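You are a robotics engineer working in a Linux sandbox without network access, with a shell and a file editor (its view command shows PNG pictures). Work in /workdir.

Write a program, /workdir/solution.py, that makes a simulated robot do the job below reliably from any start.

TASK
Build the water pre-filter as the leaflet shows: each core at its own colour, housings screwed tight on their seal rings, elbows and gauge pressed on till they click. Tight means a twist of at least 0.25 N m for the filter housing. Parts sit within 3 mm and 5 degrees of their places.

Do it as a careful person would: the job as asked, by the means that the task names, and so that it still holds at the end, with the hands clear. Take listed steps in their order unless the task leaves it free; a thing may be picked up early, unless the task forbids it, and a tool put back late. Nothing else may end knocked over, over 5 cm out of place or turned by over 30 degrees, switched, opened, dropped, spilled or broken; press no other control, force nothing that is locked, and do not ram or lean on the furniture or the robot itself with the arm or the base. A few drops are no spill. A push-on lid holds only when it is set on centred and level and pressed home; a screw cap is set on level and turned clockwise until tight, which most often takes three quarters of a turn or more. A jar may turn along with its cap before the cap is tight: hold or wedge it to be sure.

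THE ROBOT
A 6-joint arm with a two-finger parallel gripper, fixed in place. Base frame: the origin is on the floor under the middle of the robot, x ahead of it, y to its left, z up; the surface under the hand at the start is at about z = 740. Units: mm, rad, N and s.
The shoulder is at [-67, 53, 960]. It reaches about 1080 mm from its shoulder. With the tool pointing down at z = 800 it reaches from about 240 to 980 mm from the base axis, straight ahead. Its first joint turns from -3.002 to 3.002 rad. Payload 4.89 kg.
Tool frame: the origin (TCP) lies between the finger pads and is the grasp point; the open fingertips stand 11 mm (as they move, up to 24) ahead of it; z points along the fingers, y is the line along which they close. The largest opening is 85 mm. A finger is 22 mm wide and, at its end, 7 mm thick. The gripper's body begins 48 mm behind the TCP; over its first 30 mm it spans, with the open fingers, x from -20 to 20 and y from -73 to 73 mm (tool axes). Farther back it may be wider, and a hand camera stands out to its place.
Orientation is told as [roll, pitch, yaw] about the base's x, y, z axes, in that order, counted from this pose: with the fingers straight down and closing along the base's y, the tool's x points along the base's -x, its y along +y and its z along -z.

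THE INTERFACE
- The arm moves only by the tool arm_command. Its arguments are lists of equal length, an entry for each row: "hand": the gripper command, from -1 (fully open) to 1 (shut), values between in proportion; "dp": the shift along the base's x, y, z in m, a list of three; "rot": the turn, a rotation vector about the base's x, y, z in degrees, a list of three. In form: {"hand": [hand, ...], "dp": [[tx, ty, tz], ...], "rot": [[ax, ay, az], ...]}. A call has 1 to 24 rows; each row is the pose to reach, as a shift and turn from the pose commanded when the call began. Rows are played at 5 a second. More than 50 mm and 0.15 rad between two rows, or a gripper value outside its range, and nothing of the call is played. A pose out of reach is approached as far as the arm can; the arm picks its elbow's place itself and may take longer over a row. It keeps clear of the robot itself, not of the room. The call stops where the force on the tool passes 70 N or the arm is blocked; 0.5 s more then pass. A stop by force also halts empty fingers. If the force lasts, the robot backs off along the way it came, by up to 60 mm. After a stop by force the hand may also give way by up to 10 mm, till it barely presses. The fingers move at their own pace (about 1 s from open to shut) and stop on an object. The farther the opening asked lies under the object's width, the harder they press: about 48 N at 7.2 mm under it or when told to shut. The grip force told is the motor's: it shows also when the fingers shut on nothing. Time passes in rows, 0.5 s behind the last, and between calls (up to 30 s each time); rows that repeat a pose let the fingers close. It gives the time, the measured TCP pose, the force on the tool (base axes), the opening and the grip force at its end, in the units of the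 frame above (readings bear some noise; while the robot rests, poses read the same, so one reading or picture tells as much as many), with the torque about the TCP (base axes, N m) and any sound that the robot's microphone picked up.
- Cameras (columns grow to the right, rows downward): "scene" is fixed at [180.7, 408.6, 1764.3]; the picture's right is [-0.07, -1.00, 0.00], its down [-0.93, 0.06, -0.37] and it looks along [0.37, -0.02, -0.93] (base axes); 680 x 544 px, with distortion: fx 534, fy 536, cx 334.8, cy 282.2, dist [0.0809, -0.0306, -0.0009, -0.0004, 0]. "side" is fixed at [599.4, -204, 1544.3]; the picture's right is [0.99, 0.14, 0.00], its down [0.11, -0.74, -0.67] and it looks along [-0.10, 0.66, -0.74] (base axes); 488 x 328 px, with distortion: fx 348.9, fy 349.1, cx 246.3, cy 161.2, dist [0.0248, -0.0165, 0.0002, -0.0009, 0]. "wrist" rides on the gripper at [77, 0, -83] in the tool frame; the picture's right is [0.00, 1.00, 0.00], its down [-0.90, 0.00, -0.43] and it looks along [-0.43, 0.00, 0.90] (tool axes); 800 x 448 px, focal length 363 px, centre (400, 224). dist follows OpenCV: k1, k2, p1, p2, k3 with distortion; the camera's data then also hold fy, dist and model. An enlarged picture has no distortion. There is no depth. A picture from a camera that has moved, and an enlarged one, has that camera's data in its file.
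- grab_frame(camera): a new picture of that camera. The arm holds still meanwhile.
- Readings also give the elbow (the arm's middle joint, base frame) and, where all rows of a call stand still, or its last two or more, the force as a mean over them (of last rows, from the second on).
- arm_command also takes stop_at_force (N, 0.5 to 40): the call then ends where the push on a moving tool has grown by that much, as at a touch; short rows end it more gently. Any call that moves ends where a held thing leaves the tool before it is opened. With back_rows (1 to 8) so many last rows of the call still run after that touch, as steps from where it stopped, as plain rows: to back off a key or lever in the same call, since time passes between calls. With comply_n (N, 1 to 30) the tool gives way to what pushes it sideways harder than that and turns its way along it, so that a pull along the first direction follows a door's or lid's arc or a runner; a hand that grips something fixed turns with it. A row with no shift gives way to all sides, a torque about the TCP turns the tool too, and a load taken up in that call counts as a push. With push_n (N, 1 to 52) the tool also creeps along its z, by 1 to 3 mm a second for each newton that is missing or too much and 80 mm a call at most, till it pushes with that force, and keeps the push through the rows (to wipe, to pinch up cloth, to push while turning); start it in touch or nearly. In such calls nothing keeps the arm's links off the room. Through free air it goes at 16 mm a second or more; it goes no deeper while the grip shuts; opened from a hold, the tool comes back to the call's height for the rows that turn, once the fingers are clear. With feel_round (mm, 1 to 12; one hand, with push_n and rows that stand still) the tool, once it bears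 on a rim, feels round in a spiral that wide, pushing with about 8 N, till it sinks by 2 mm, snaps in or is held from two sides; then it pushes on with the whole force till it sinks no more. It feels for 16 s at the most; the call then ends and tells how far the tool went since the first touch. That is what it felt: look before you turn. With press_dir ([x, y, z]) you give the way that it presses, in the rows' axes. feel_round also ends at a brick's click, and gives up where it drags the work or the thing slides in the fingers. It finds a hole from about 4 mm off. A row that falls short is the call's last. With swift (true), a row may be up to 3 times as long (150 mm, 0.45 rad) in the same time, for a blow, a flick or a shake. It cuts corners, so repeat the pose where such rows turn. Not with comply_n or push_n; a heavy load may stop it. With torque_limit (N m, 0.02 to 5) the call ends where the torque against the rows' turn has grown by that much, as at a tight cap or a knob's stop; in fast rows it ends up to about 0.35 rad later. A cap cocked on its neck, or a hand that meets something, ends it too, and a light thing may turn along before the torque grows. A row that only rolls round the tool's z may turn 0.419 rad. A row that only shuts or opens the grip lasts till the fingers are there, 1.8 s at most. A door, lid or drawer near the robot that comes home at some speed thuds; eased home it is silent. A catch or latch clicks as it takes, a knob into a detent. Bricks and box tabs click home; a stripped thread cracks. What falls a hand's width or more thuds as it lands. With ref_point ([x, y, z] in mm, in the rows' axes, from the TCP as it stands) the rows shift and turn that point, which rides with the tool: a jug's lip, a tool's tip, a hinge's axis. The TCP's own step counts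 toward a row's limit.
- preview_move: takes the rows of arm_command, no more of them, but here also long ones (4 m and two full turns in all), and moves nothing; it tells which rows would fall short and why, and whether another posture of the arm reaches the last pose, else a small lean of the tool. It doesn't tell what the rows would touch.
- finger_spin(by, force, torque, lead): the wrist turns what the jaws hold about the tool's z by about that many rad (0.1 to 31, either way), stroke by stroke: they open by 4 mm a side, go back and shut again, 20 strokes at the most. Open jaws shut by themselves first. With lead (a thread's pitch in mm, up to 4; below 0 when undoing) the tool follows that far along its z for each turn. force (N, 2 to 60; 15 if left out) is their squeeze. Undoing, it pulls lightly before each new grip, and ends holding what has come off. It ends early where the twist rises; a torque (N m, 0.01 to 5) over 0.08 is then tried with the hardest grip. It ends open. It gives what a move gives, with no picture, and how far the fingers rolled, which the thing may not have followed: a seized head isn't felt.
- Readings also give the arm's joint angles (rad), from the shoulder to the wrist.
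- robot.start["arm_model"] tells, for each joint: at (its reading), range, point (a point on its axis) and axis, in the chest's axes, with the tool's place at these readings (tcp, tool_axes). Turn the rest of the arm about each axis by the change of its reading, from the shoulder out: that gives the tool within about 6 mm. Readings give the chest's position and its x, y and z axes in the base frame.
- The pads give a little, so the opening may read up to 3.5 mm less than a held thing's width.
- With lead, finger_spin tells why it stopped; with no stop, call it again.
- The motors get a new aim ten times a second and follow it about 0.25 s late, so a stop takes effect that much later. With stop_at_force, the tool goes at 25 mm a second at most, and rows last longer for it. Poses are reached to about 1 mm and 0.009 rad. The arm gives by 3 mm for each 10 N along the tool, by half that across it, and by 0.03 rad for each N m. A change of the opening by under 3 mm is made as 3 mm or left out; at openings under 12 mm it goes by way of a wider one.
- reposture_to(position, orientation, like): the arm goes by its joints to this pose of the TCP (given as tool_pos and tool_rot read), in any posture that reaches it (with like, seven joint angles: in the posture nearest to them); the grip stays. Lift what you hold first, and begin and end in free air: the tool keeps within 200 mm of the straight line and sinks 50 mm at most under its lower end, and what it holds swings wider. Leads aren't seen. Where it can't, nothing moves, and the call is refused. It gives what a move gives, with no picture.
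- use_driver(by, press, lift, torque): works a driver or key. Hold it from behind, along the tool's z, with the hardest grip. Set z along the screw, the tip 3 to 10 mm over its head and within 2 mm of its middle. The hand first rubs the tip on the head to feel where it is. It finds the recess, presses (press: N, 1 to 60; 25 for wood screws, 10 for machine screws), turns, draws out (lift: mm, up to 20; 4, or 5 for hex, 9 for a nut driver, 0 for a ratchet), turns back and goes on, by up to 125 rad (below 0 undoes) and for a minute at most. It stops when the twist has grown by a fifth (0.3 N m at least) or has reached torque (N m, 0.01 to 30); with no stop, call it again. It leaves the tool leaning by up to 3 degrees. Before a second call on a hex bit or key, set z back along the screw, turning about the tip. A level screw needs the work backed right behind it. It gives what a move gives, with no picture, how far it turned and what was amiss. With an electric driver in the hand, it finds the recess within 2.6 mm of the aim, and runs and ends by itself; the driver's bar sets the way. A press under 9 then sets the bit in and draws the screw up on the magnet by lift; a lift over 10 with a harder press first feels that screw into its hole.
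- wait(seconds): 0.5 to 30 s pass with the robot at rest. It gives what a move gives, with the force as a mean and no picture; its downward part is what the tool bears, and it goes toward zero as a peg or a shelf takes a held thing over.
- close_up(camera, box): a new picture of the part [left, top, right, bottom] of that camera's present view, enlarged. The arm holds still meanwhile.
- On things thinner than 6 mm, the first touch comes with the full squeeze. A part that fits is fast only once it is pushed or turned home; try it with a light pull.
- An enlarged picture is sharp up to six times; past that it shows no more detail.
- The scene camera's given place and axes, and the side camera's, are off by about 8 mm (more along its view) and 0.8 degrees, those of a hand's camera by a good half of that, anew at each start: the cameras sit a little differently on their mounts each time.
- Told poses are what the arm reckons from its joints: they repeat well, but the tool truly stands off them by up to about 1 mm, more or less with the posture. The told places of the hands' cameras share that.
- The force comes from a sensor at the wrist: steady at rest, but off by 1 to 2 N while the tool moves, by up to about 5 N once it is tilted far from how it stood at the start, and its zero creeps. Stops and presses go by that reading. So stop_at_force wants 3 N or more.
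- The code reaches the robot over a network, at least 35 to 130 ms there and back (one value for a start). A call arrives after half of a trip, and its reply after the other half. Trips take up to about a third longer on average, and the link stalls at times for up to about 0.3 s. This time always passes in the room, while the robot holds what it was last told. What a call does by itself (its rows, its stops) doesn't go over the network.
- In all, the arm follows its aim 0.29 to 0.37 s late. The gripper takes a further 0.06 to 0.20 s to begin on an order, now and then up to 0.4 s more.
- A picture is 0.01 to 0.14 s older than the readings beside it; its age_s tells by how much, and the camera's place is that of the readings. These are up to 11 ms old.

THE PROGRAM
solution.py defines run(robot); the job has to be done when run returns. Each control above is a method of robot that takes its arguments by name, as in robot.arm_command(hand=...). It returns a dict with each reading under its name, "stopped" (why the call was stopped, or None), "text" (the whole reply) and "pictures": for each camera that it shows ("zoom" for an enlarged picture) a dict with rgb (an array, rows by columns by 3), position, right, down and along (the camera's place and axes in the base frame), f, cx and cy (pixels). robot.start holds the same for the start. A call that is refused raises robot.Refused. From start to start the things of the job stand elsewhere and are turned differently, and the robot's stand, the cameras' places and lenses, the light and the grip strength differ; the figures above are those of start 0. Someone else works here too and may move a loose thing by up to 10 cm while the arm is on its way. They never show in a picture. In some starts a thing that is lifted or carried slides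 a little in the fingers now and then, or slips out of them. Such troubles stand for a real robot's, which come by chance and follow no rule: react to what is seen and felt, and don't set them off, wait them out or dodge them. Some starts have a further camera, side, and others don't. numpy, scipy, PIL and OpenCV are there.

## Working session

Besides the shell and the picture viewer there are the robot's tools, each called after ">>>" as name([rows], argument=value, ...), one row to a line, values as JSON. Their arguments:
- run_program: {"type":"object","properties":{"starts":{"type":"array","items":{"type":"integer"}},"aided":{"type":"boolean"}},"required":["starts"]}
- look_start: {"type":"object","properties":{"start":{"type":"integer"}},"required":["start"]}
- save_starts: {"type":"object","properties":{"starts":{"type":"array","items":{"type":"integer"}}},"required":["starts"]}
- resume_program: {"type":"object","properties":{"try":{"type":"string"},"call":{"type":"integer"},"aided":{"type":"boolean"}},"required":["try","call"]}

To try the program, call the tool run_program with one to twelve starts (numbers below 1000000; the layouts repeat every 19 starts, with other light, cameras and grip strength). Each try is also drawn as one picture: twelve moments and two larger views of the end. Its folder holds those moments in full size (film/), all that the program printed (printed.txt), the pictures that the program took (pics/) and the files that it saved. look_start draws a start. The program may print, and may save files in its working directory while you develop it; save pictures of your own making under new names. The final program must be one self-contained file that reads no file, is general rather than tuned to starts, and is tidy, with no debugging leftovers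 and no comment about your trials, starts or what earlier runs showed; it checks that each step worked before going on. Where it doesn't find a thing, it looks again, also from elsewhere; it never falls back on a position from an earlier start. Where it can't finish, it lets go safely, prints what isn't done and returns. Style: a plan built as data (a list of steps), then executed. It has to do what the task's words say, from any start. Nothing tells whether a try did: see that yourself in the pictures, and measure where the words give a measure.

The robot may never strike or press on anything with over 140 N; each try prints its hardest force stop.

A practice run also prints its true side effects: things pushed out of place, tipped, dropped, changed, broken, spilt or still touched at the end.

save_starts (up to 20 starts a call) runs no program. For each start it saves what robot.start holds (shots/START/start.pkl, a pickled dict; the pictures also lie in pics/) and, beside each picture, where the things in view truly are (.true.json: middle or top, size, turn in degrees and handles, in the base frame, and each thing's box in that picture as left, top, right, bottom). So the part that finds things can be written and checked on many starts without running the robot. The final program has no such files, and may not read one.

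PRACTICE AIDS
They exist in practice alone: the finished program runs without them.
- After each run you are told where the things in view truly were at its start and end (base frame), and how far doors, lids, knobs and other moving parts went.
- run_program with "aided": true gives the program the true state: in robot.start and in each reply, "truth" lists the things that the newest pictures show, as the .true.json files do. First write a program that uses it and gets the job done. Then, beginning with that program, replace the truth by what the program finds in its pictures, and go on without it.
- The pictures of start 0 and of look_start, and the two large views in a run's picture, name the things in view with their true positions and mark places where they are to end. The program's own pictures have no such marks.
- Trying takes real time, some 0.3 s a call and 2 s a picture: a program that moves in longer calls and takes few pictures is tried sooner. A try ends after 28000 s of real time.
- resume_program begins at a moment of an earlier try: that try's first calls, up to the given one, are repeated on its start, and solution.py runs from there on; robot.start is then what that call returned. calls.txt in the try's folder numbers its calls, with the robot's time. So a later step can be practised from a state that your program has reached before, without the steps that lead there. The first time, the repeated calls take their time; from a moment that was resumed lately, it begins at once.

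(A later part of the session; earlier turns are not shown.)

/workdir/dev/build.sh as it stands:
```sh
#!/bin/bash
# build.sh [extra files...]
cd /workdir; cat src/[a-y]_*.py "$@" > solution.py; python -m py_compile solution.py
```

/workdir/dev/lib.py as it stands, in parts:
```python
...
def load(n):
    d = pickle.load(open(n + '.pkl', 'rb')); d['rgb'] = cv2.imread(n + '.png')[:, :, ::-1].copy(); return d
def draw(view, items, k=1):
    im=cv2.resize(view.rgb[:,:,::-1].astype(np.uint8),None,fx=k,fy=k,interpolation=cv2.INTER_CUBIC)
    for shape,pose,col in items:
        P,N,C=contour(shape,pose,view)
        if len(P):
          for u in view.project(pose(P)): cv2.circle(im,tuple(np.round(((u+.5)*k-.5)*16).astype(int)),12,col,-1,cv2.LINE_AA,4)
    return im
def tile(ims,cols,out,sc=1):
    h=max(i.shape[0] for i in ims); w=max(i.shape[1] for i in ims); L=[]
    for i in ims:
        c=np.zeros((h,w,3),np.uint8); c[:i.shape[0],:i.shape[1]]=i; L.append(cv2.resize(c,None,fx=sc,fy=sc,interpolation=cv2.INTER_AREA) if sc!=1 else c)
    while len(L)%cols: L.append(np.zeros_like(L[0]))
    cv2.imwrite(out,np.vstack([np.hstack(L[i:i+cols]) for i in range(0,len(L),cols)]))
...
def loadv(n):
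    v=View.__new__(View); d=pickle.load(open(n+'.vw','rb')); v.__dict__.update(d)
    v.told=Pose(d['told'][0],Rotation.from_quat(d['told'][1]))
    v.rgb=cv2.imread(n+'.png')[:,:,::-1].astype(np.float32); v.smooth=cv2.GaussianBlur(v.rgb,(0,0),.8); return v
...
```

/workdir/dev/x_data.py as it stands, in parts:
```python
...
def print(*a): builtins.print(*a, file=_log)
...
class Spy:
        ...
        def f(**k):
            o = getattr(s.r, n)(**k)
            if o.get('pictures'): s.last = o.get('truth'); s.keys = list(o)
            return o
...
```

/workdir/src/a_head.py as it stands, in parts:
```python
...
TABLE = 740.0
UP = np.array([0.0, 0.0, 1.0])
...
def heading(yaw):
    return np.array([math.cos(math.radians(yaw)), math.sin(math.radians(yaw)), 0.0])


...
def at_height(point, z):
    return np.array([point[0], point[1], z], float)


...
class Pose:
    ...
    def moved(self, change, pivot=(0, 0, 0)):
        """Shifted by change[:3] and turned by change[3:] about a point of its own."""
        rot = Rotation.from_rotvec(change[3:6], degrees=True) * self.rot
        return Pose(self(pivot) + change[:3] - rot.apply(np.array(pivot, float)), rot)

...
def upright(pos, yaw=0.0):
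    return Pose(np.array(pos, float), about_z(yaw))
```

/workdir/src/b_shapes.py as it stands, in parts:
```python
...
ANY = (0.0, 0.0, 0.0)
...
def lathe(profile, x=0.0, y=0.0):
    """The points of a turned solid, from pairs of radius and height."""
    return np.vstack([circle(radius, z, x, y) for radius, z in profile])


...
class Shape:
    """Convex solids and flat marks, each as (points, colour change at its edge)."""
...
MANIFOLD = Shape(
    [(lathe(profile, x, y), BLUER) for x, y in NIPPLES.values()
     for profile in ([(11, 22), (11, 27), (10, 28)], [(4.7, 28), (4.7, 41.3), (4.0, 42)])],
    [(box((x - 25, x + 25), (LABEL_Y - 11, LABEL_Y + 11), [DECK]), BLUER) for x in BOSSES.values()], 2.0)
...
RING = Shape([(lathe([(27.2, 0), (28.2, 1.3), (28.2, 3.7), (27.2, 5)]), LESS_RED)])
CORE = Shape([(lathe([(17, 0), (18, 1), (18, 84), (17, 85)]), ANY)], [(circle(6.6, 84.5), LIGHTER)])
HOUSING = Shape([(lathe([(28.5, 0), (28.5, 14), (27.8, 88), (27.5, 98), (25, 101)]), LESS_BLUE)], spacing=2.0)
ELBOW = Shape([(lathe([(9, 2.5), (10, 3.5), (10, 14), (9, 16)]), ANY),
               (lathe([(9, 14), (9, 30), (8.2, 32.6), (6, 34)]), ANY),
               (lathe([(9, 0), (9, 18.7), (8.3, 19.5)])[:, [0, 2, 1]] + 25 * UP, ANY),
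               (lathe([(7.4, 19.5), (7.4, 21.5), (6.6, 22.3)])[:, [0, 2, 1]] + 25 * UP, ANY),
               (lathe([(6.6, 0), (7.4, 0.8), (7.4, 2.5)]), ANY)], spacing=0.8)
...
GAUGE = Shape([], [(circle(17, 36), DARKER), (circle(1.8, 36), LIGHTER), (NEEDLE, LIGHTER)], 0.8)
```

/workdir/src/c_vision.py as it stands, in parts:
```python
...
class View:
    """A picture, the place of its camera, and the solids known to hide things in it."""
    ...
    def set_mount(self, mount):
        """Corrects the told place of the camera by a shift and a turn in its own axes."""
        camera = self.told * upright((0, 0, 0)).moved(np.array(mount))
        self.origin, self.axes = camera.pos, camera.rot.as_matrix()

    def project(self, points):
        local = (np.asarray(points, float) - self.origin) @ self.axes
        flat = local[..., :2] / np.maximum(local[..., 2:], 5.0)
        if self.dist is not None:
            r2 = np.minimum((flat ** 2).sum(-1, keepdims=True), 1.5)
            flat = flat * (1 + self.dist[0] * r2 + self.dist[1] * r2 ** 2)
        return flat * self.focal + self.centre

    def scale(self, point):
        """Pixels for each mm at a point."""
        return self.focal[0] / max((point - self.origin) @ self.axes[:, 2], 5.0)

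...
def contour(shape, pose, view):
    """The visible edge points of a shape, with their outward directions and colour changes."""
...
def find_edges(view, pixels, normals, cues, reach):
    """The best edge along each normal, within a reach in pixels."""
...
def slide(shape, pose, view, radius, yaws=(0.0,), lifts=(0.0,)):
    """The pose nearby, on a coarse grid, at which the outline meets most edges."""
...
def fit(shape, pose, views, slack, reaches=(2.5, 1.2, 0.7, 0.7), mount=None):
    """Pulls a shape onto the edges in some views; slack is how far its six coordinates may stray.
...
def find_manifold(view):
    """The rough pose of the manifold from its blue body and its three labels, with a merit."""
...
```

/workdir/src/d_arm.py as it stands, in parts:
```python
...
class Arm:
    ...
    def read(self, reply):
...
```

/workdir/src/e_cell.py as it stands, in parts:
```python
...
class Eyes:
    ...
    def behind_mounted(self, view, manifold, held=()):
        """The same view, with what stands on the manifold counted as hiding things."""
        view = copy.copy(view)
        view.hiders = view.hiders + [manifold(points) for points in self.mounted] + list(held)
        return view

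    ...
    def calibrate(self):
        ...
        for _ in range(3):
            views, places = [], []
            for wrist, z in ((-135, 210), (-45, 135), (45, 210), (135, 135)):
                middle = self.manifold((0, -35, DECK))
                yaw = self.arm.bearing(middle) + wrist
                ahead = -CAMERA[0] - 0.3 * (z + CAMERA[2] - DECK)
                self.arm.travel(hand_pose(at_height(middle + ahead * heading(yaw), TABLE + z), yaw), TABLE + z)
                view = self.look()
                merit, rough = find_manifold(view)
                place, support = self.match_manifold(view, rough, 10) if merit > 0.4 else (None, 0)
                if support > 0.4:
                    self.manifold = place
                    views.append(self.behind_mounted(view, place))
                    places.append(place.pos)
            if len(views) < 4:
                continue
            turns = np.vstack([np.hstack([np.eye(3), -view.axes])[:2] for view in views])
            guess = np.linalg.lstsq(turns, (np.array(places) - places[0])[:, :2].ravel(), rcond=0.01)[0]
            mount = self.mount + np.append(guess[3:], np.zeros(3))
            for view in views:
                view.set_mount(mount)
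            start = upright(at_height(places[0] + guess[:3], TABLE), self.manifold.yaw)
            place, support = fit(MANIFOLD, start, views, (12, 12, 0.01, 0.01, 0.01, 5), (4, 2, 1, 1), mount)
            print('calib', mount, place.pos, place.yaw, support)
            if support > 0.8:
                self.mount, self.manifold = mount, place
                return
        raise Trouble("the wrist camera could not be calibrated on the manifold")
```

View /workdir/v/a.png

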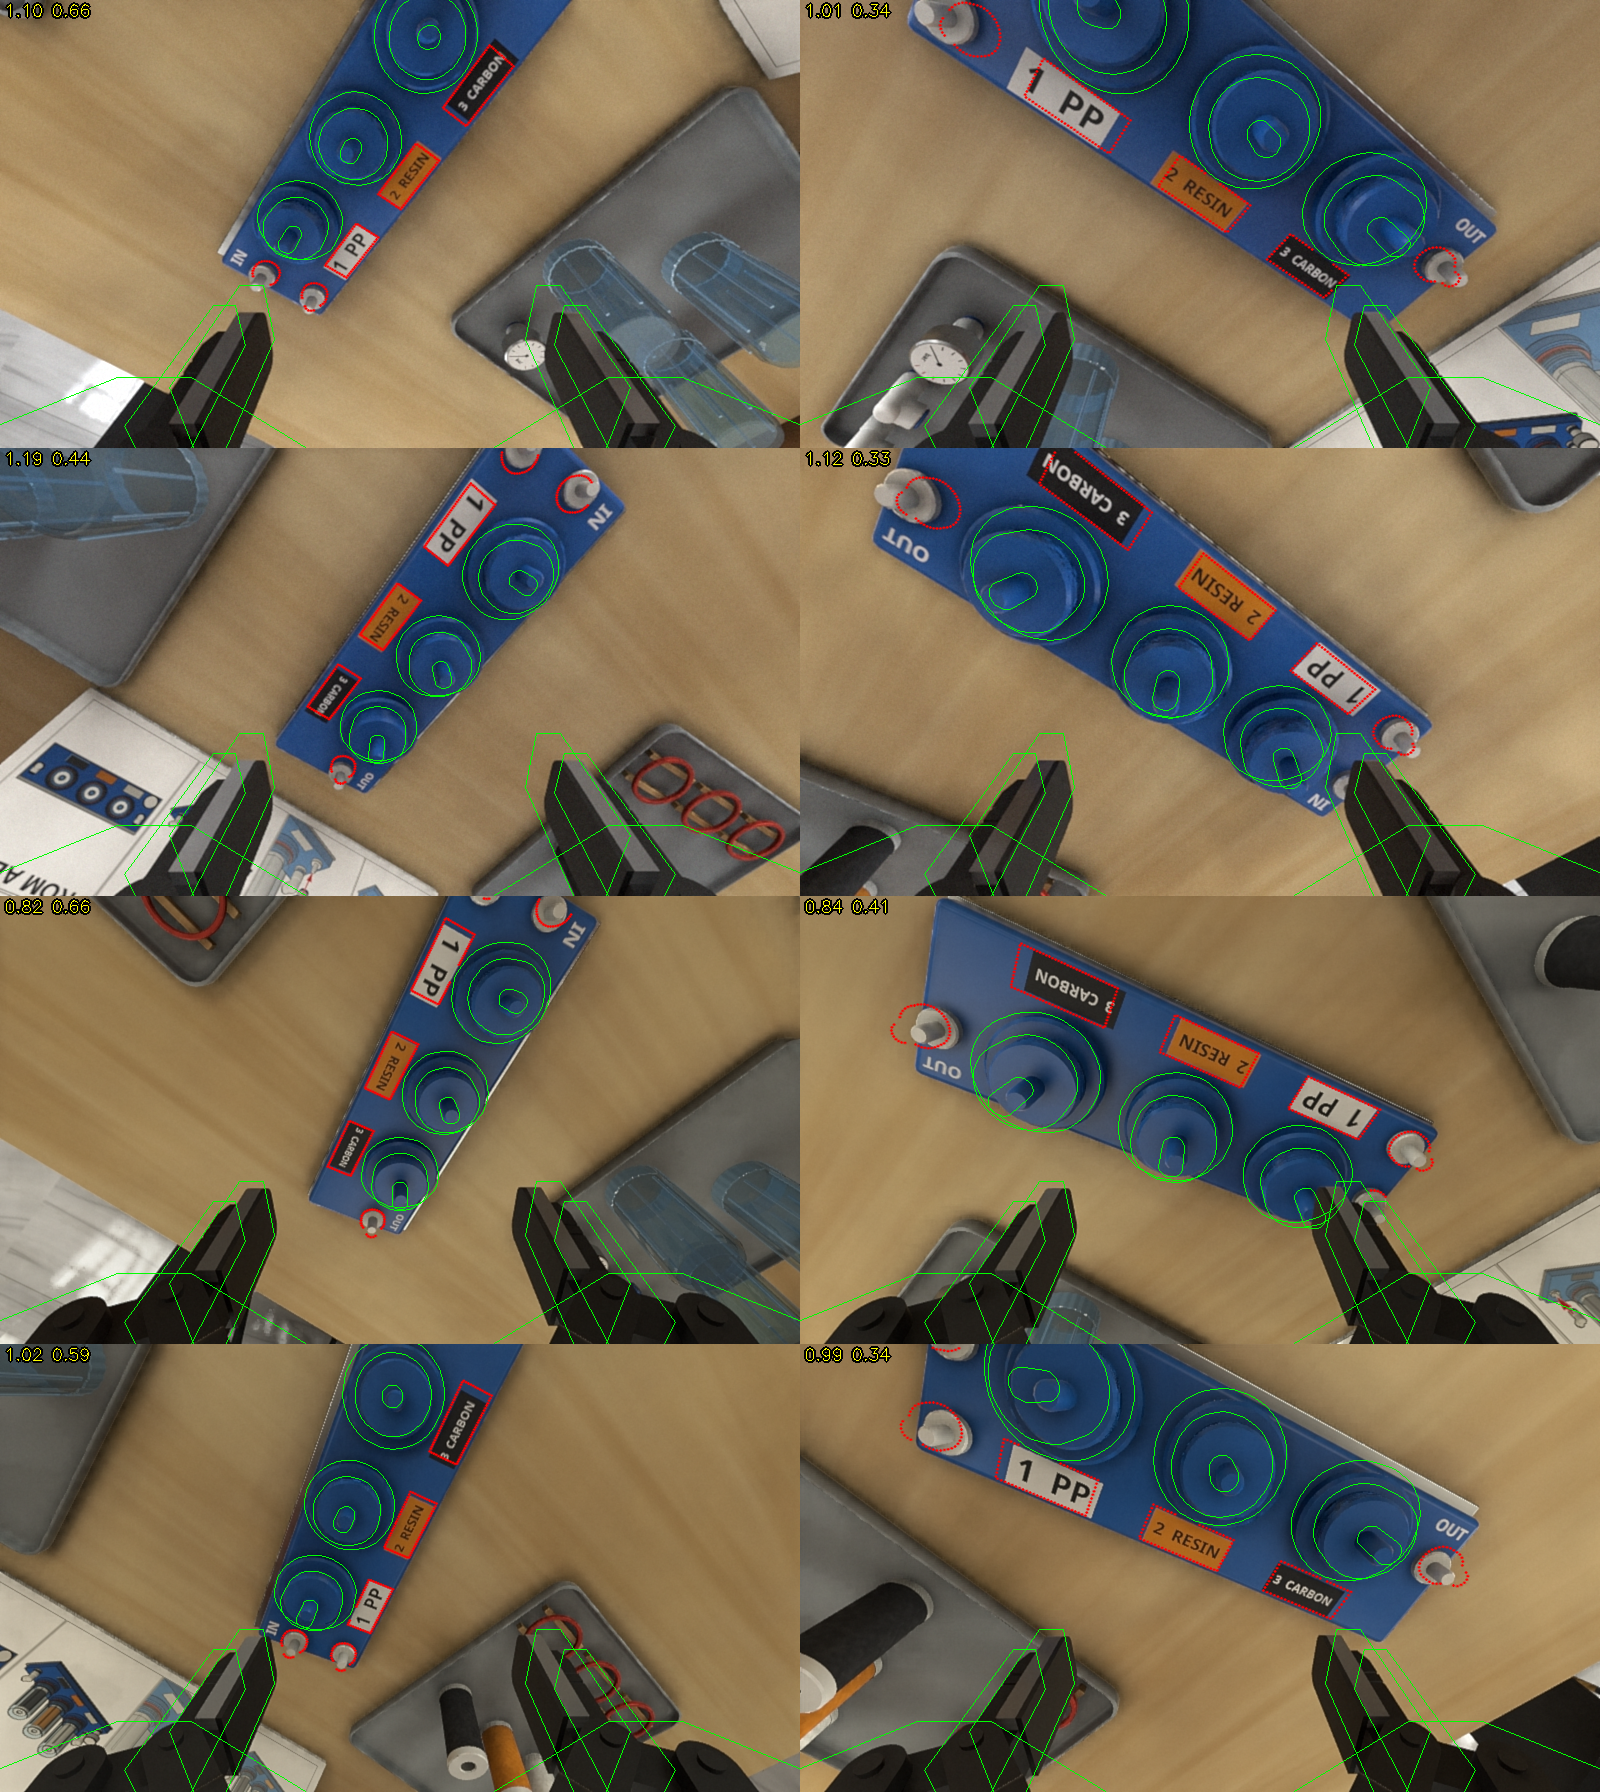

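```bash
cd /workdir && python - <<'E'
s=open('src/e_cell.py').read()
i=s.index('                merit, rough = find_manifold(view)');j=s.index("            place, support = fit(MANIFOLD, start")
s=s[:i]+'''                merit, rough = find_manifold(view)
                if merit < 0.4:
                    break
                view = self.behind_mounted(view, rough)
                rough = slide(MANIFOLD, rough, view, 14, (-4, -2, 0, 2, 4), range(-18, 19, 6))
                place, support = fit(MANIFOLD, rough, [view], (12, 12, 12, 1, 1, 5), (5, 2.5, 1.2, 1))
                print('  view', merit, support, place.pos)
                if support > 0.5:
                    self.manifold = upright(at_height(place.pos, TABLE), place.yaw)
                    views.append(view)
                    places.append(place.pos)
            if len(views) < 4:
                continue
            origin = self.manifold.pos
            turns = np.vstack([np.hstack([np.eye(3)[:, :2], -view.axes]) for view in views])
            guess = np.linalg.lstsq(turns, (np.array(places) - origin).ravel(), rcond=None)[0]
            mount = self.mount + np.append(guess[2:], np.zeros(3))
            for view in views:
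                view.set_mount(mount)
            start = upright(origin + at_height(guess, 0), self.manifold.yaw)
'''+s[j:]
open('src/e_cell.py','w').write(s)
E
dev/build.sh dev/x_data.py; cut -c1-200 runs/013_start17/log.txt | head -40
```

```text
calib [ 2.6  -4.91 -1.22 -0.21  0.55 -0.42] [365.72 495.68 740.  ] -120.06028097707377 0.9308755760368663
[{'name': 'filter manifold', 'centre': [355.0, 500.0, 774.0], 'size': [320.0, 110.0, 68.0], 'yaw': -120.0, 'tilt': 0, 'foot_top_z': [740.0, 808.0]}]
['stopped', 'text', 'taken', 'truth', 'pictures']
ring miss [-0.4  0.5  0.3] [ 0.06 -0.25 -0.08]
ring miss [-0.19 -0.24  0.2 ] [ 0.11 -0.13 -0.02]
ring miss [-0.1  0.2  0.3] [0.12 0.03 0.11]
align [ 0.96  0.17 -0.13] [ 0.82 -0.4  -0.43] 4.5
  lower [ 0.56 -0.73 -3.13] [ 0.82 -0.4  -3.43]
  lower [ 0.56 -0.63 -5.93] [ 0.82 -0.4  -6.43]
  lower [ 0.56 -0.43 -8.93] [ 0.82 -0.4  -9.43]
ring miss [-0.08 -0.12 -0.2 ] [-0.02  0.21  0.  ]
ring miss [-0.39  0.46 -0.4 ] [-0.11  0.13  0.  ]
orange miss [-0.3 -0.3 -0.2] [ 0.1   0.24 -0.02]
orange miss [-0.29  0.36  0.5 ] [ 0.1   0.24 -0.02]
orange miss [-0.2  0.5  0. ] [-0.1   0.29 -0.24]
align [ 0.42 -0.62  0.22] [ 0.54 -0.23 -0.08] 4.5
  lower [ 0.22 -0.52 -2.58] [ 0.54 -0.23 -3.08]
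  lower [ 0.42 -0.62 -5.68] [ 0.54 -0.23 -6.08]
  lower [ 0.42 -0.42 -8.88] [ 0.54 -0.23 -9.08]
orange miss [-0.28 -0.22 -0.2 ] [ 0.09  0.07 -0.23]
orange miss [-0.49  0.16 -0.5 ] [ 0.    0.   -0.23]
black miss [-0.1 -0.6  0. ] [ 0.09  0.07 -0.18]
black miss [ 0.  -0.2  0.1] [ 0.16 -0.01 -0.18]
filter housing miss [-0.1 -0.2  0.2] [ 0.16 -0.   -0.09]
filter housing miss [-0.52 -0.18  0.4 ] [ 0.08 -0.08 -0.03]
filter housing miss [0.2 0.1 0.3] [ 0.2   0.2  -0.02]
align [ 0.62 -0.15 -0.02] [ 0.24  0.14 -0.22] 4.5
  lower [ 0.52  0.15 -3.32] [ 0.24  0.14 -3.22]
  lower [ 0.32  0.05 -6.52] [ 0.24  0.14 -6.22]
  lower [ 0.52  0.25 -9.52] [ 0.24  0.14 -9.22]
filter housing miss [ 0.09 -0.39  0.  ] [ 0.    0.   -0.01]
filter housing miss [-0.02  0.12 -0.2 ] [ 0.    0.   -0.01]
elbow miss [-0.32  0.18  0.3 ] [ 0.16 -0.16  0.08]
elbow miss [ 0.07 -0.    0.4 ] [ 0.12 -0.12  0.19]
elbow miss [-0.02  0.08  0.3 ] [ 0.28 -0.04 -0.02]
align [-0.26 -0.06  0.12] [-0.02 -0.32 -0.18] 2.8000000000000114
  lower [-0.26 -0.26 -2.78] [-0.02 -0.32 -3.18]
  lower [-0.46 -0.46 -5.68] [-0.02 -0.32 -6.18]
  lower [-0.66 -0.26 -8.98] [-0.02 -0.32 -9.18]
elbow miss [ 0.37 -0.   -0.4 ] [-0.    0.16  0.1 ]
```

>>> run_program(starts=[5,7], aided=true)

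```text
start 5: the program crashed; ended at 77 s after 39 calls; force stops 0; side effects: none; picture: runs/014_start5/film.png
truly, at the start (base frame, mm): filter manifold middle [504.0, 611.0, 774.0], turned 51.0 degrees; seal ring middle [159.0, 857.0, 754.0], turned -37.0 degrees; white filter core middle [231.0, 953.0, 786.0], turned -37.0 degrees; seal ring middle [219.0, 812.0, 754.0], turned -37.0 degrees; orange filter core middle [291.0, 908.0, 786.0], turned -37.0 degrees; seal ring middle [280.0, 767.0, 754.0], turned -37.0 degrees; black filter core middle [351.0, 863.0, 786.0], turned -37.0 degrees; filter housing middle [679.0, 488.0, 794.0], turned -45.0 degrees; filter housing middle [785.0, 488.0, 794.0], turned -45.0 degrees; filter housing middle [785.0, 382.0, 794.0], turned -45.0 degrees; elbow fitting middle [682.0, 364.0, 761.0], turned -45.0 degrees; elbow fitting middle [725.0, 321.0, 761.0], turned -45.0 degrees; pressure gauge middle [631.0, 419.0, 762.0], turned -45.0 degrees
truly, at the end (base frame, mm): filter manifold middle [504.0, 611.0, 774.0], turned 51.0 degrees; seal ring middle [159.0, 857.0, 754.0], turned -37.0 degrees; white filter core middle [231.0, 953.0, 786.0], turned -37.0 degrees; seal ring middle [219.0, 812.0, 754.0], turned -37.0 degrees; orange filter core middle [291.0, 908.0, 786.0], turned -37.0 degrees; seal ring middle [280.0, 767.0, 754.0], turned -37.0 degrees; black filter core middle [351.0, 863.0, 786.0], turned -37.0 degrees; filter housing middle [679.0, 488.0, 794.0], turned -45.0 degrees; filter housing middle [785.0, 488.0, 794.0], turned -45.0 degrees; filter housing middle [785.0, 382.0, 794.0], turned -45.0 degrees; elbow fitting middle [682.0, 364.0, 761.0], turned -45.0 degrees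; elbow fitting middle [725.0, 321.0, 761.0], turned -45.0 degrees; pressure gauge middle [631.0, 419.0, 762.0], turned -45.0 degrees; filter core tray middle [279.0, 892.0, 748.0], turned -37.0 degrees; pre-filter leaflet middle [714.0, 855.0, 873.0], turned -45.0 degrees
Traceback (most recent call last):
  File "solution.py", line 658, in run
    arm.travel(hand_pose(at_height(P.pos + ahead * heading(yaw), z), yaw), 890)
    ~~~~~~~~~~^^^^^^^^^^^^^^^^^^^^^^^^^^^^^^^^^^^^^^^^^^^^^^^^^^^^^^^^^^^^^^^^^
  File "solution.py", line 509, in travel
    self.move(Pose(at_height(goal.pos, max(z, goal.pos[2])), goal.rot))
    ~~~~~~~~~^^^^^^^^^^^^^^^^^^^^^^^^^^^^^^^^^^^^^^^^^^^^^^^^^^^^^^^^^^
  File "solution.py", line 497, in move
    if not self.glide(goal, step) or "left the tool" not in self.reply["text"]:
           ~~~~~~~~~~^^^^^^^^^^^^
  File "solution.py", line 492, in glide
    return any(self.play(poses[i:i + 24], **options) for i in range(0, len(poses), 24))
  File "solution.py", line 492, in <genexpr>
    return any(self.play(poses[i:i + 24], **options) for i in range(0, len(poses), 24))
               ~~~~~~~~~^^^^^^^^^^^^^^^^^^^^^^^^^^^^
  File "solution.py", line 459, in play
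    reply = self.read(self.robot.arm_command(
                      ~~~~~~~~~~~~~~~~~~~~~~^
  File "solution.py", line 635, in f
    o = getattr(s.r, n)(**k)
Refused: row 1 steps farther than a row can; nothing moved

start 7: the program ran to its end; ended at 225 s after 143 calls; force stops 0; side effects: none; picture: runs/014_start7/film.png
truly, at the start (base frame, mm): filter manifold middle [415.0, 500.0, 774.0], turned -116.0 degrees; seal ring middle [143.0, 748.0, 754.0], turned -48.0 degrees; white filter core middle [232.0, 828.0, 786.0], turned -48.0 degrees; seal ring middle [193.0, 692.0, 754.0], turned -48.0 degrees; orange filter core middle [282.0, 772.0, 786.0], turned -48.0 degrees; seal ring middle [243.0, 636.0, 754.0], turned -48.0 degrees; black filter core middle [332.0, 716.0, 786.0], turned -48.0 degrees; filter housing middle [623.0, 385.0, 794.0], turned -42.0 degrees; filter housing middle [729.0, 390.0, 794.0], turned -42.0 degrees; filter housing middle [734.0, 284.0, 794.0], turned -42.0 degrees; elbow fitting middle [632.0, 261.0, 761.0], turned -42.0 degrees; elbow fitting middle [676.0, 221.0, 761.0], turned -42.0 degrees; pressure gauge middle [578.0, 314.0, 762.0], turned -42.0 degrees
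truly, at the end (base frame, mm): filter manifold middle [415.0, 500.0, 774.0], turned -116.0 degrees; seal ring middle [143.0, 748.0, 754.0], turned -48.0 degrees; white filter core middle [232.0, 828.0, 786.0], turned -48.0 degrees; seal ring middle [193.0, 692.0, 754.0], turned -48.0 degrees; orange filter core middle [282.0, 772.0, 786.0], turned -48.0 degrees; seal ring middle [243.0, 636.0, 754.0], turned -48.0 degrees; black filter core middle [332.0, 716.0, 786.0], turned -48.0 degrees; filter housing middle [623.0, 385.0, 794.0], turned -42.0 degrees; filter housing middle [729.0, 390.0, 794.0], turned -42.0 degrees; filter housing middle [734.0, 284.0, 794.0], turned -42.0 degrees; elbow fitting middle [632.0, 261.0, 761.0], turned -42.0 degrees; elbow fitting middle [676.0, 221.0, 761.0], turned -42.0 degrees; pressure gauge middle [578.0, 314.0, 762.0], turned -42.0 degrees; filter housing tray middle [695.0, 353.0, 748.0], turned -42.0 degrees
```

```bash
cd /workdir; grep -h -E "calib|view|align|lower" runs/014_*/log.txt | cut -c1-140
```

```text
  view 1.0977287 0.9665271966527197 [497.44 616.04 750.01]
  view 1.0182582 0.9367588932806324 [497.02 620.21 750.68]
  view 1.1789203 0.9498327759197325 [493.64 619.17 750.77]
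  view 1.1232504 0.9218241042345277 [493.81 615.83 750.85]
calib [-3.16 -5.6   8.75  0.02  0.22  0.18] [495.62 617.78 740.  ] 50.35324244219973 0.9238095238095239
align [-0.07  0.08  0.34] [-0.35  0.13 -0.06] 3.8000000000000043
  lower [ 0.03  0.18 -2.86] [-0.35  0.13 -3.06]
  lower [ 0.23 -0.02 -5.86] [-0.35  0.13 -6.06]
  lower [ 0.13  0.18 -9.26] [-0.35  0.13 -9.06]
  view 0.837481 0.9616724738675958 [422.09 487.45 732.62]
  view 0.84382427 0.9130434782608695 [431.91 491.22 732.05]
  view 1.0126563 0.9477911646586346 [428.26 500.86 731.09]
  view 0.9962516 0.9452554744525548 [418.28 496.66 732.08]
calib [  1.39  -2.77 -10.35  -0.06   0.32  -0.05] [424.95 494.22 740.  ] -115.67421239624184 0.9215509467989179
align [-0.07 -0.26  0.09] [-0.06 -0.19 -0.11] 4.0
  lower [-0.17 -0.36 -3.31] [-0.06 -0.19 -3.11]
  lower [ 0.03 -0.16 -6.21] [-0.06 -0.19 -6.11]
  lower [ 0.33  0.04 -9.31] [-0.06 -0.19 -9.11]
align [ 0.52  0.7  -0.08] [ 0.34  0.2  -0.18] 4.8999999999999915
  lower [ 0.62  0.9  -2.88] [ 0.34  0.2  -3.18]
  lower [ 0.62  0.9  -6.08] [ 0.34  0.2  -6.18]
  lower [ 0.52  0.9  -9.48] [ 0.34  0.2  -9.18]
align [-0.04 -0.43  0.01] [-0.47 -0.3   0.31] 5.0
  lower [-0.04 -0.33 -3.19] [-0.47 -0.3  -2.69]
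  lower [ 0.16 -0.63 -6.19] [-0.47 -0.3  -5.69]
  lower [ 0.06 -0.53 -8.39] [-0.47 -0.3  -8.69]
align [-0.01 -0.52 -0.01] [-0.19  0.21  0.19] 4.900000000000006
  lower [-0.31  0.28 -3.21] [-0.19  0.21 -2.81]
  lower [-0.41  0.68 -6.31] [-0.19  0.21 -5.81]
  lower [-0.41  0.48 -8.41] [-0.19  0.21 -8.81]
align [-0.5   0.5  -0.08] [-0.11  0.5   0.12] 5.099999999999994
  lower [-0.6   0.6  -3.48] [-0.11  0.5  -2.88]
  lower [-0.5   0.4  -6.28] [-0.11  0.5  -5.88]
  lower [-0.4   0.5  -9.38] [-0.11  0.5  -8.88]
```

```bash
cd /workdir && cat > dev/t6.py <<'E'
exec(open('/workdir/dev/lib.py').read())
SH={'ring':RING,'orange':CORE,'black':CORE,'housing':HOUSING,'elbow':ELBOW,'gauge':GAUGE}
ims=[]
for k in sys.argv[1:]:
  for r in ('013_start17','014_start7'):
    V=[loadv(f[:-3]) for f in sorted(glob.glob(f'runs/{r}/{k}?.vw'))]
    P0=upright(*V[0].extra[:2]); sh=SH[k]
    yaw=10 if k in('elbow','gauge') else .01
    P,sup=fit(sh,P0,V,(3,3,3,.1,.1,yaw))
    print(k,r,P.pos-P0.pos,round(P.yaw-P0.yaw,1),round(sup,2))
    for v in V:
        Q,s=fit(sh,P,[v],(3,3,5,.1,.1,yaw)); print('    ',Q.pos-P.pos,round(Q.yaw-P.yaw,1),round(s,2))
    if r.endswith('17'): ims+=[draw(v,[(sh,P,(0,255,255))]) for v in V[:3]]
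    else: ims+=[draw(v,[(sh,P,(0,255,255))]) for v in V[2:]]
tile([i[:,100:700] for i in ims],3,'v/a.png')
E
python dev/t6.py elbow gauge
```

```text
elbow 013_start17 [ 1.04  1.26 -0.31] 2.1 0.73
     [ 0.99 -0.79 -3.04] 0.1 0.85
     [ 1.8  -1.48 -3.03] -2.5 0.83
     [ 1.77  1.65 -5.52] -1.8 1.0
     [-1.37  1.05 -2.87] -3.6 0.85
     [-0.45  0.57 -3.3 ] -1.3 0.79
elbow 014_start7 [-0.87 -1.05 -0.34] 1.9 0.73
     [ 0.96 -0.86 -3.21] -2.2 0.81
     [ 1.68 -1.17 -2.78] 0.0 0.86
     [ 1.62  1.65 -5.64] -1.8 1.0
     [-1.56  0.95 -3.06] -3.6 0.88
     [-0.47  0.7  -3.25] -1.4 0.8
gauge 013_start17 [0.9  0.97 0.28] 2.1 0.85
     [-2.81  3.02 11.07] 0.3 0.93
     [-4.26  4.53  8.53] 0.5 0.92
     [ 0.08  0.   -0.21] 0.1 0.99
     [-0.25  0.18 -0.47] 0.1 0.98
     [-0.12  0.25 -0.62] 0.1 0.98
gauge 014_start7 [-0.3  -1.82  0.03] 1.1 0.72
     [-3.26  3.3  11.91] 1.0 0.95
     [-4.76  4.89  9.66] 1.3 0.93
     [-0.09  0.22  0.01] 0.8 0.98
     [ 0.04 -0.16  0.09] 0.7 0.99
     [-0.02  0.03 -0.19] 0.7 0.98
```

View /workdir/v/a.png

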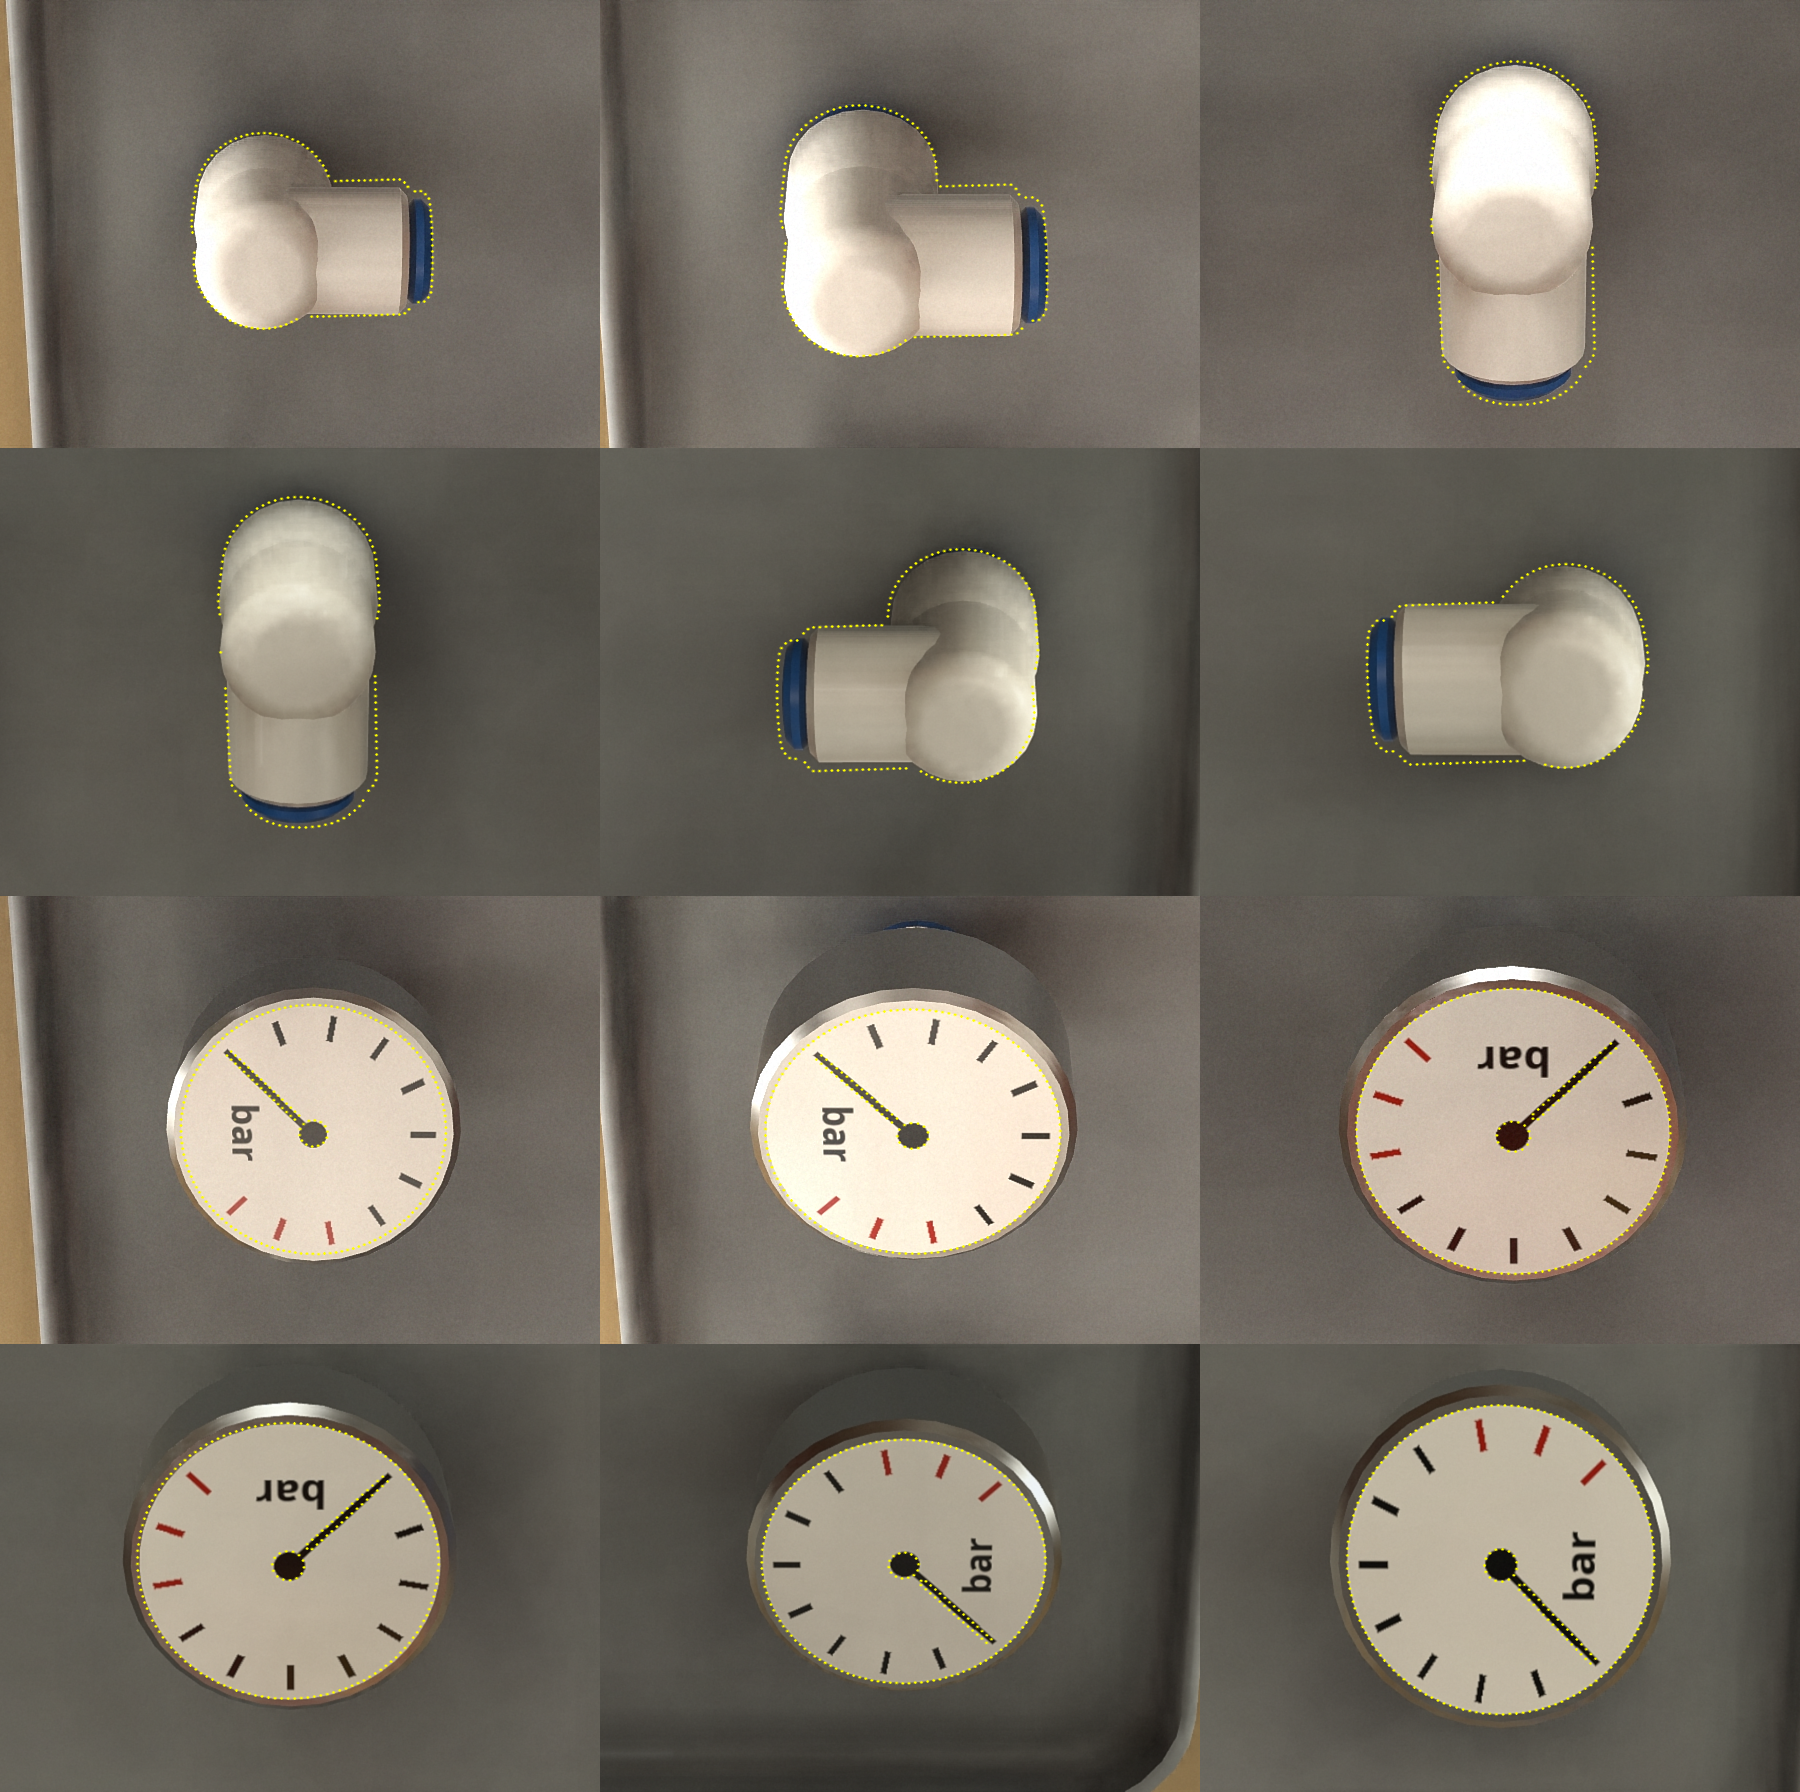

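```bash
cd /workdir && cat > dev/dims.py <<'E'
exec(open('/workdir/dev/lib.py').read())
from scipy.spatial import cKDTree
def sets_for(k):
    S=[]
    for r in ('013_start17','014_start7'):
        V=[loadv(f[:-3]) for f in sorted(glob.glob(f'runs/{r}/{k}?.vw'))]
        S.append([upright(*V[0].extra[:2]),V])
    return S
def dims(build,g,S,yaw,sig=1.,reach=(1.5,1,.7,.5)):
    g0=np.array(g,float); g=g0.copy()
    for s in S: s[0]=fit(build(g),s[0],s[1],(3,3,.01,.01,.01,yaw))[0]
    V=[(i,v) for i,s in enumerate(S) for v in s[1]]
    x=np.r_[g,np.zeros(3*len(S)+2*len(V))]; n=len(g)
    def pose(x,j):
        i=V[j][0]; a=x[n+3*i:n+3*i+3]; b=x[n+3*len(S)+2*j:][:2]
        return S[i][0].moved(np.r_[a[:2]+b,0,0,0,a[2]*(yaw>1)])
    for rc in reach:
        E=[]
        for j,(i,v) in enumerate(V):
            P=pose(x,j); p,nn,c=contour(build(x[:n]),P,v); sc=v.scale(P.pos)
            e,ok=find_edges(v,v.project(P(p)),nn,c,rc*sc); E.append((e[ok],sc))
        def res(x):
            sh=replace(build(x[:n]),spacing=.3); R=[]
            for j,(i,v) in enumerate(V):
                P=pose(x,j); w=copy.copy(v); w.unhidden=lambda px,so,margin=2:np.ones(len(px),bool)
                p,nn,c=contour(sh,P,w); u=v.project(P(p))
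                k=cKDTree(u).query(E[j][0])[1]; R.append(((u[k]-E[j][0])*nn[k]).sum(1)/E[j][1])
            return np.concatenate(R)
        def cost(x):
            r=res(x)/(rc/4); return np.r_[np.sign(r)*np.sqrt(np.log1p(r*r)),(x[:n]-g0)/sig,x[n+3*len(S):]/.1,x[n:n+3*len(S)]/5]
        def jac(x):
            return np.array([(cost(x+d)-cost(x-d))/.1 for d in np.eye(len(x))*.05]).T
        for it in range(3): x=x-np.linalg.lstsq(jac(x),cost(x),rcond=None)[0]*.7
        print(x[:n],'med',np.median(abs(res(x))).round(3),flush=True)
    return x[:n],[(v,pose(x,j)) for j,(i,v) in enumerate(V)]
E
cat > dev/t7.py <<'E'
exec(open('/workdir/dev/dims.py').read())
def elbow(g):
    rb,z0,z1,ru,zs,zt,rt,rm,ro,zo,lo,rc,lc,rf=g
    side=lambda pr: lathe(pr)[:,[0,2,1]]+zo*UP
    return Shape([(lathe([(rb-.8,z0),(rb,z0+.8),(rb,z1),(ru,z1+1.5)]),ANY),(lathe([(ru,z1),(ru,zs),(rm,(zs+zt)/2+.7),(rt,zt)]),ANY),
      (side([(ro,0),(ro,lo-.7),(ro-.7,lo)]),ANY),(side([(rc,lo),(rc,lc-.7),(rc-.7,lc)]),ANY),(lathe([(rf-.7,0),(rf,.7),(rf,z0)]),ANY)],spacing=.8)
S=sets_for('elbow'); ba=np.load('v/ba.npy')
for r,m,P in (('004_start16',ba[7:13],upright((687.5,210.3,744),-44)),('004_start3',ba[16:22],upright((573,254.8,744),-45))):
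    V=[View(load(f'runs/{r}/{n}'),m) for n in ('elbow_top_5','elbow_top2_5','elbow_low_5')]
    if r.endswith('16'): V.append(View(load('runs/010_start16/e_0'),m))
    for o in (0,1):
        Q=slide(ELBOW,P.moved(np.r_[heading(-44.5)*60*o,0,0,0]),V[0],6); Q,s=fit(ELBOW,Q,V,(3,3,.01,.01,.01,5))
        if s>.5: S.append([Q,V]); print(r,o,s)
g,VP=dims(elbow,[9.8,2.5,14,9,30,34,6,8.2,8.3,25,19.3,6.8,22,7],S,10)
tile([draw(v,[(elbow(g),P,(0,255,255))])[:,100:700] for v,P in VP[8:]],3,'v/a.png')
E
time python dev/t7.py
```

```text
004_start16 0 0.7068273092369478
004_start16 1 0.8347826086956521
004_start3 0 0.7458563535911602
004_start3 1 0.9705882352941176Traceback (most recent call last):
  File "/workdir/dev/t7.py", line 14, in <module>
    g,VP=dims(elbow,[9.8,2.5,14,9,30,34,6,8.2,8.3,25,19.3,6.8,22,7],S,10)
         ~~~~^^^^^^^^^^^^^^^^^^^^^^^^^^^^^^^^^^^^^^^^^^^^^^^^^^^^^^^^^^^^
  File "<string>", line 21, in dims
  File "/workdir/src/c_vision.py", line 105, in find_edges
    values = view.sample(pixels[:, None] + normals[:, None] * offsets[:, None])
  File "/workdir/src/c_vision.py", line 51, in sample
    values = cv2.remap(image, flat, None, cv2.INTER_LINEAR, borderMode=cv2.BORDER_REPLICATE)
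cv2.error: OpenCV(4.12.0) /io/opencv/modules/imgproc/src/imgwarp.cpp:1703: error: (-215:Assertion failed) !_map1.empty() in function 'remap'


real	0m1.861s
user	0m1.726s
sys	0m0.217s
```

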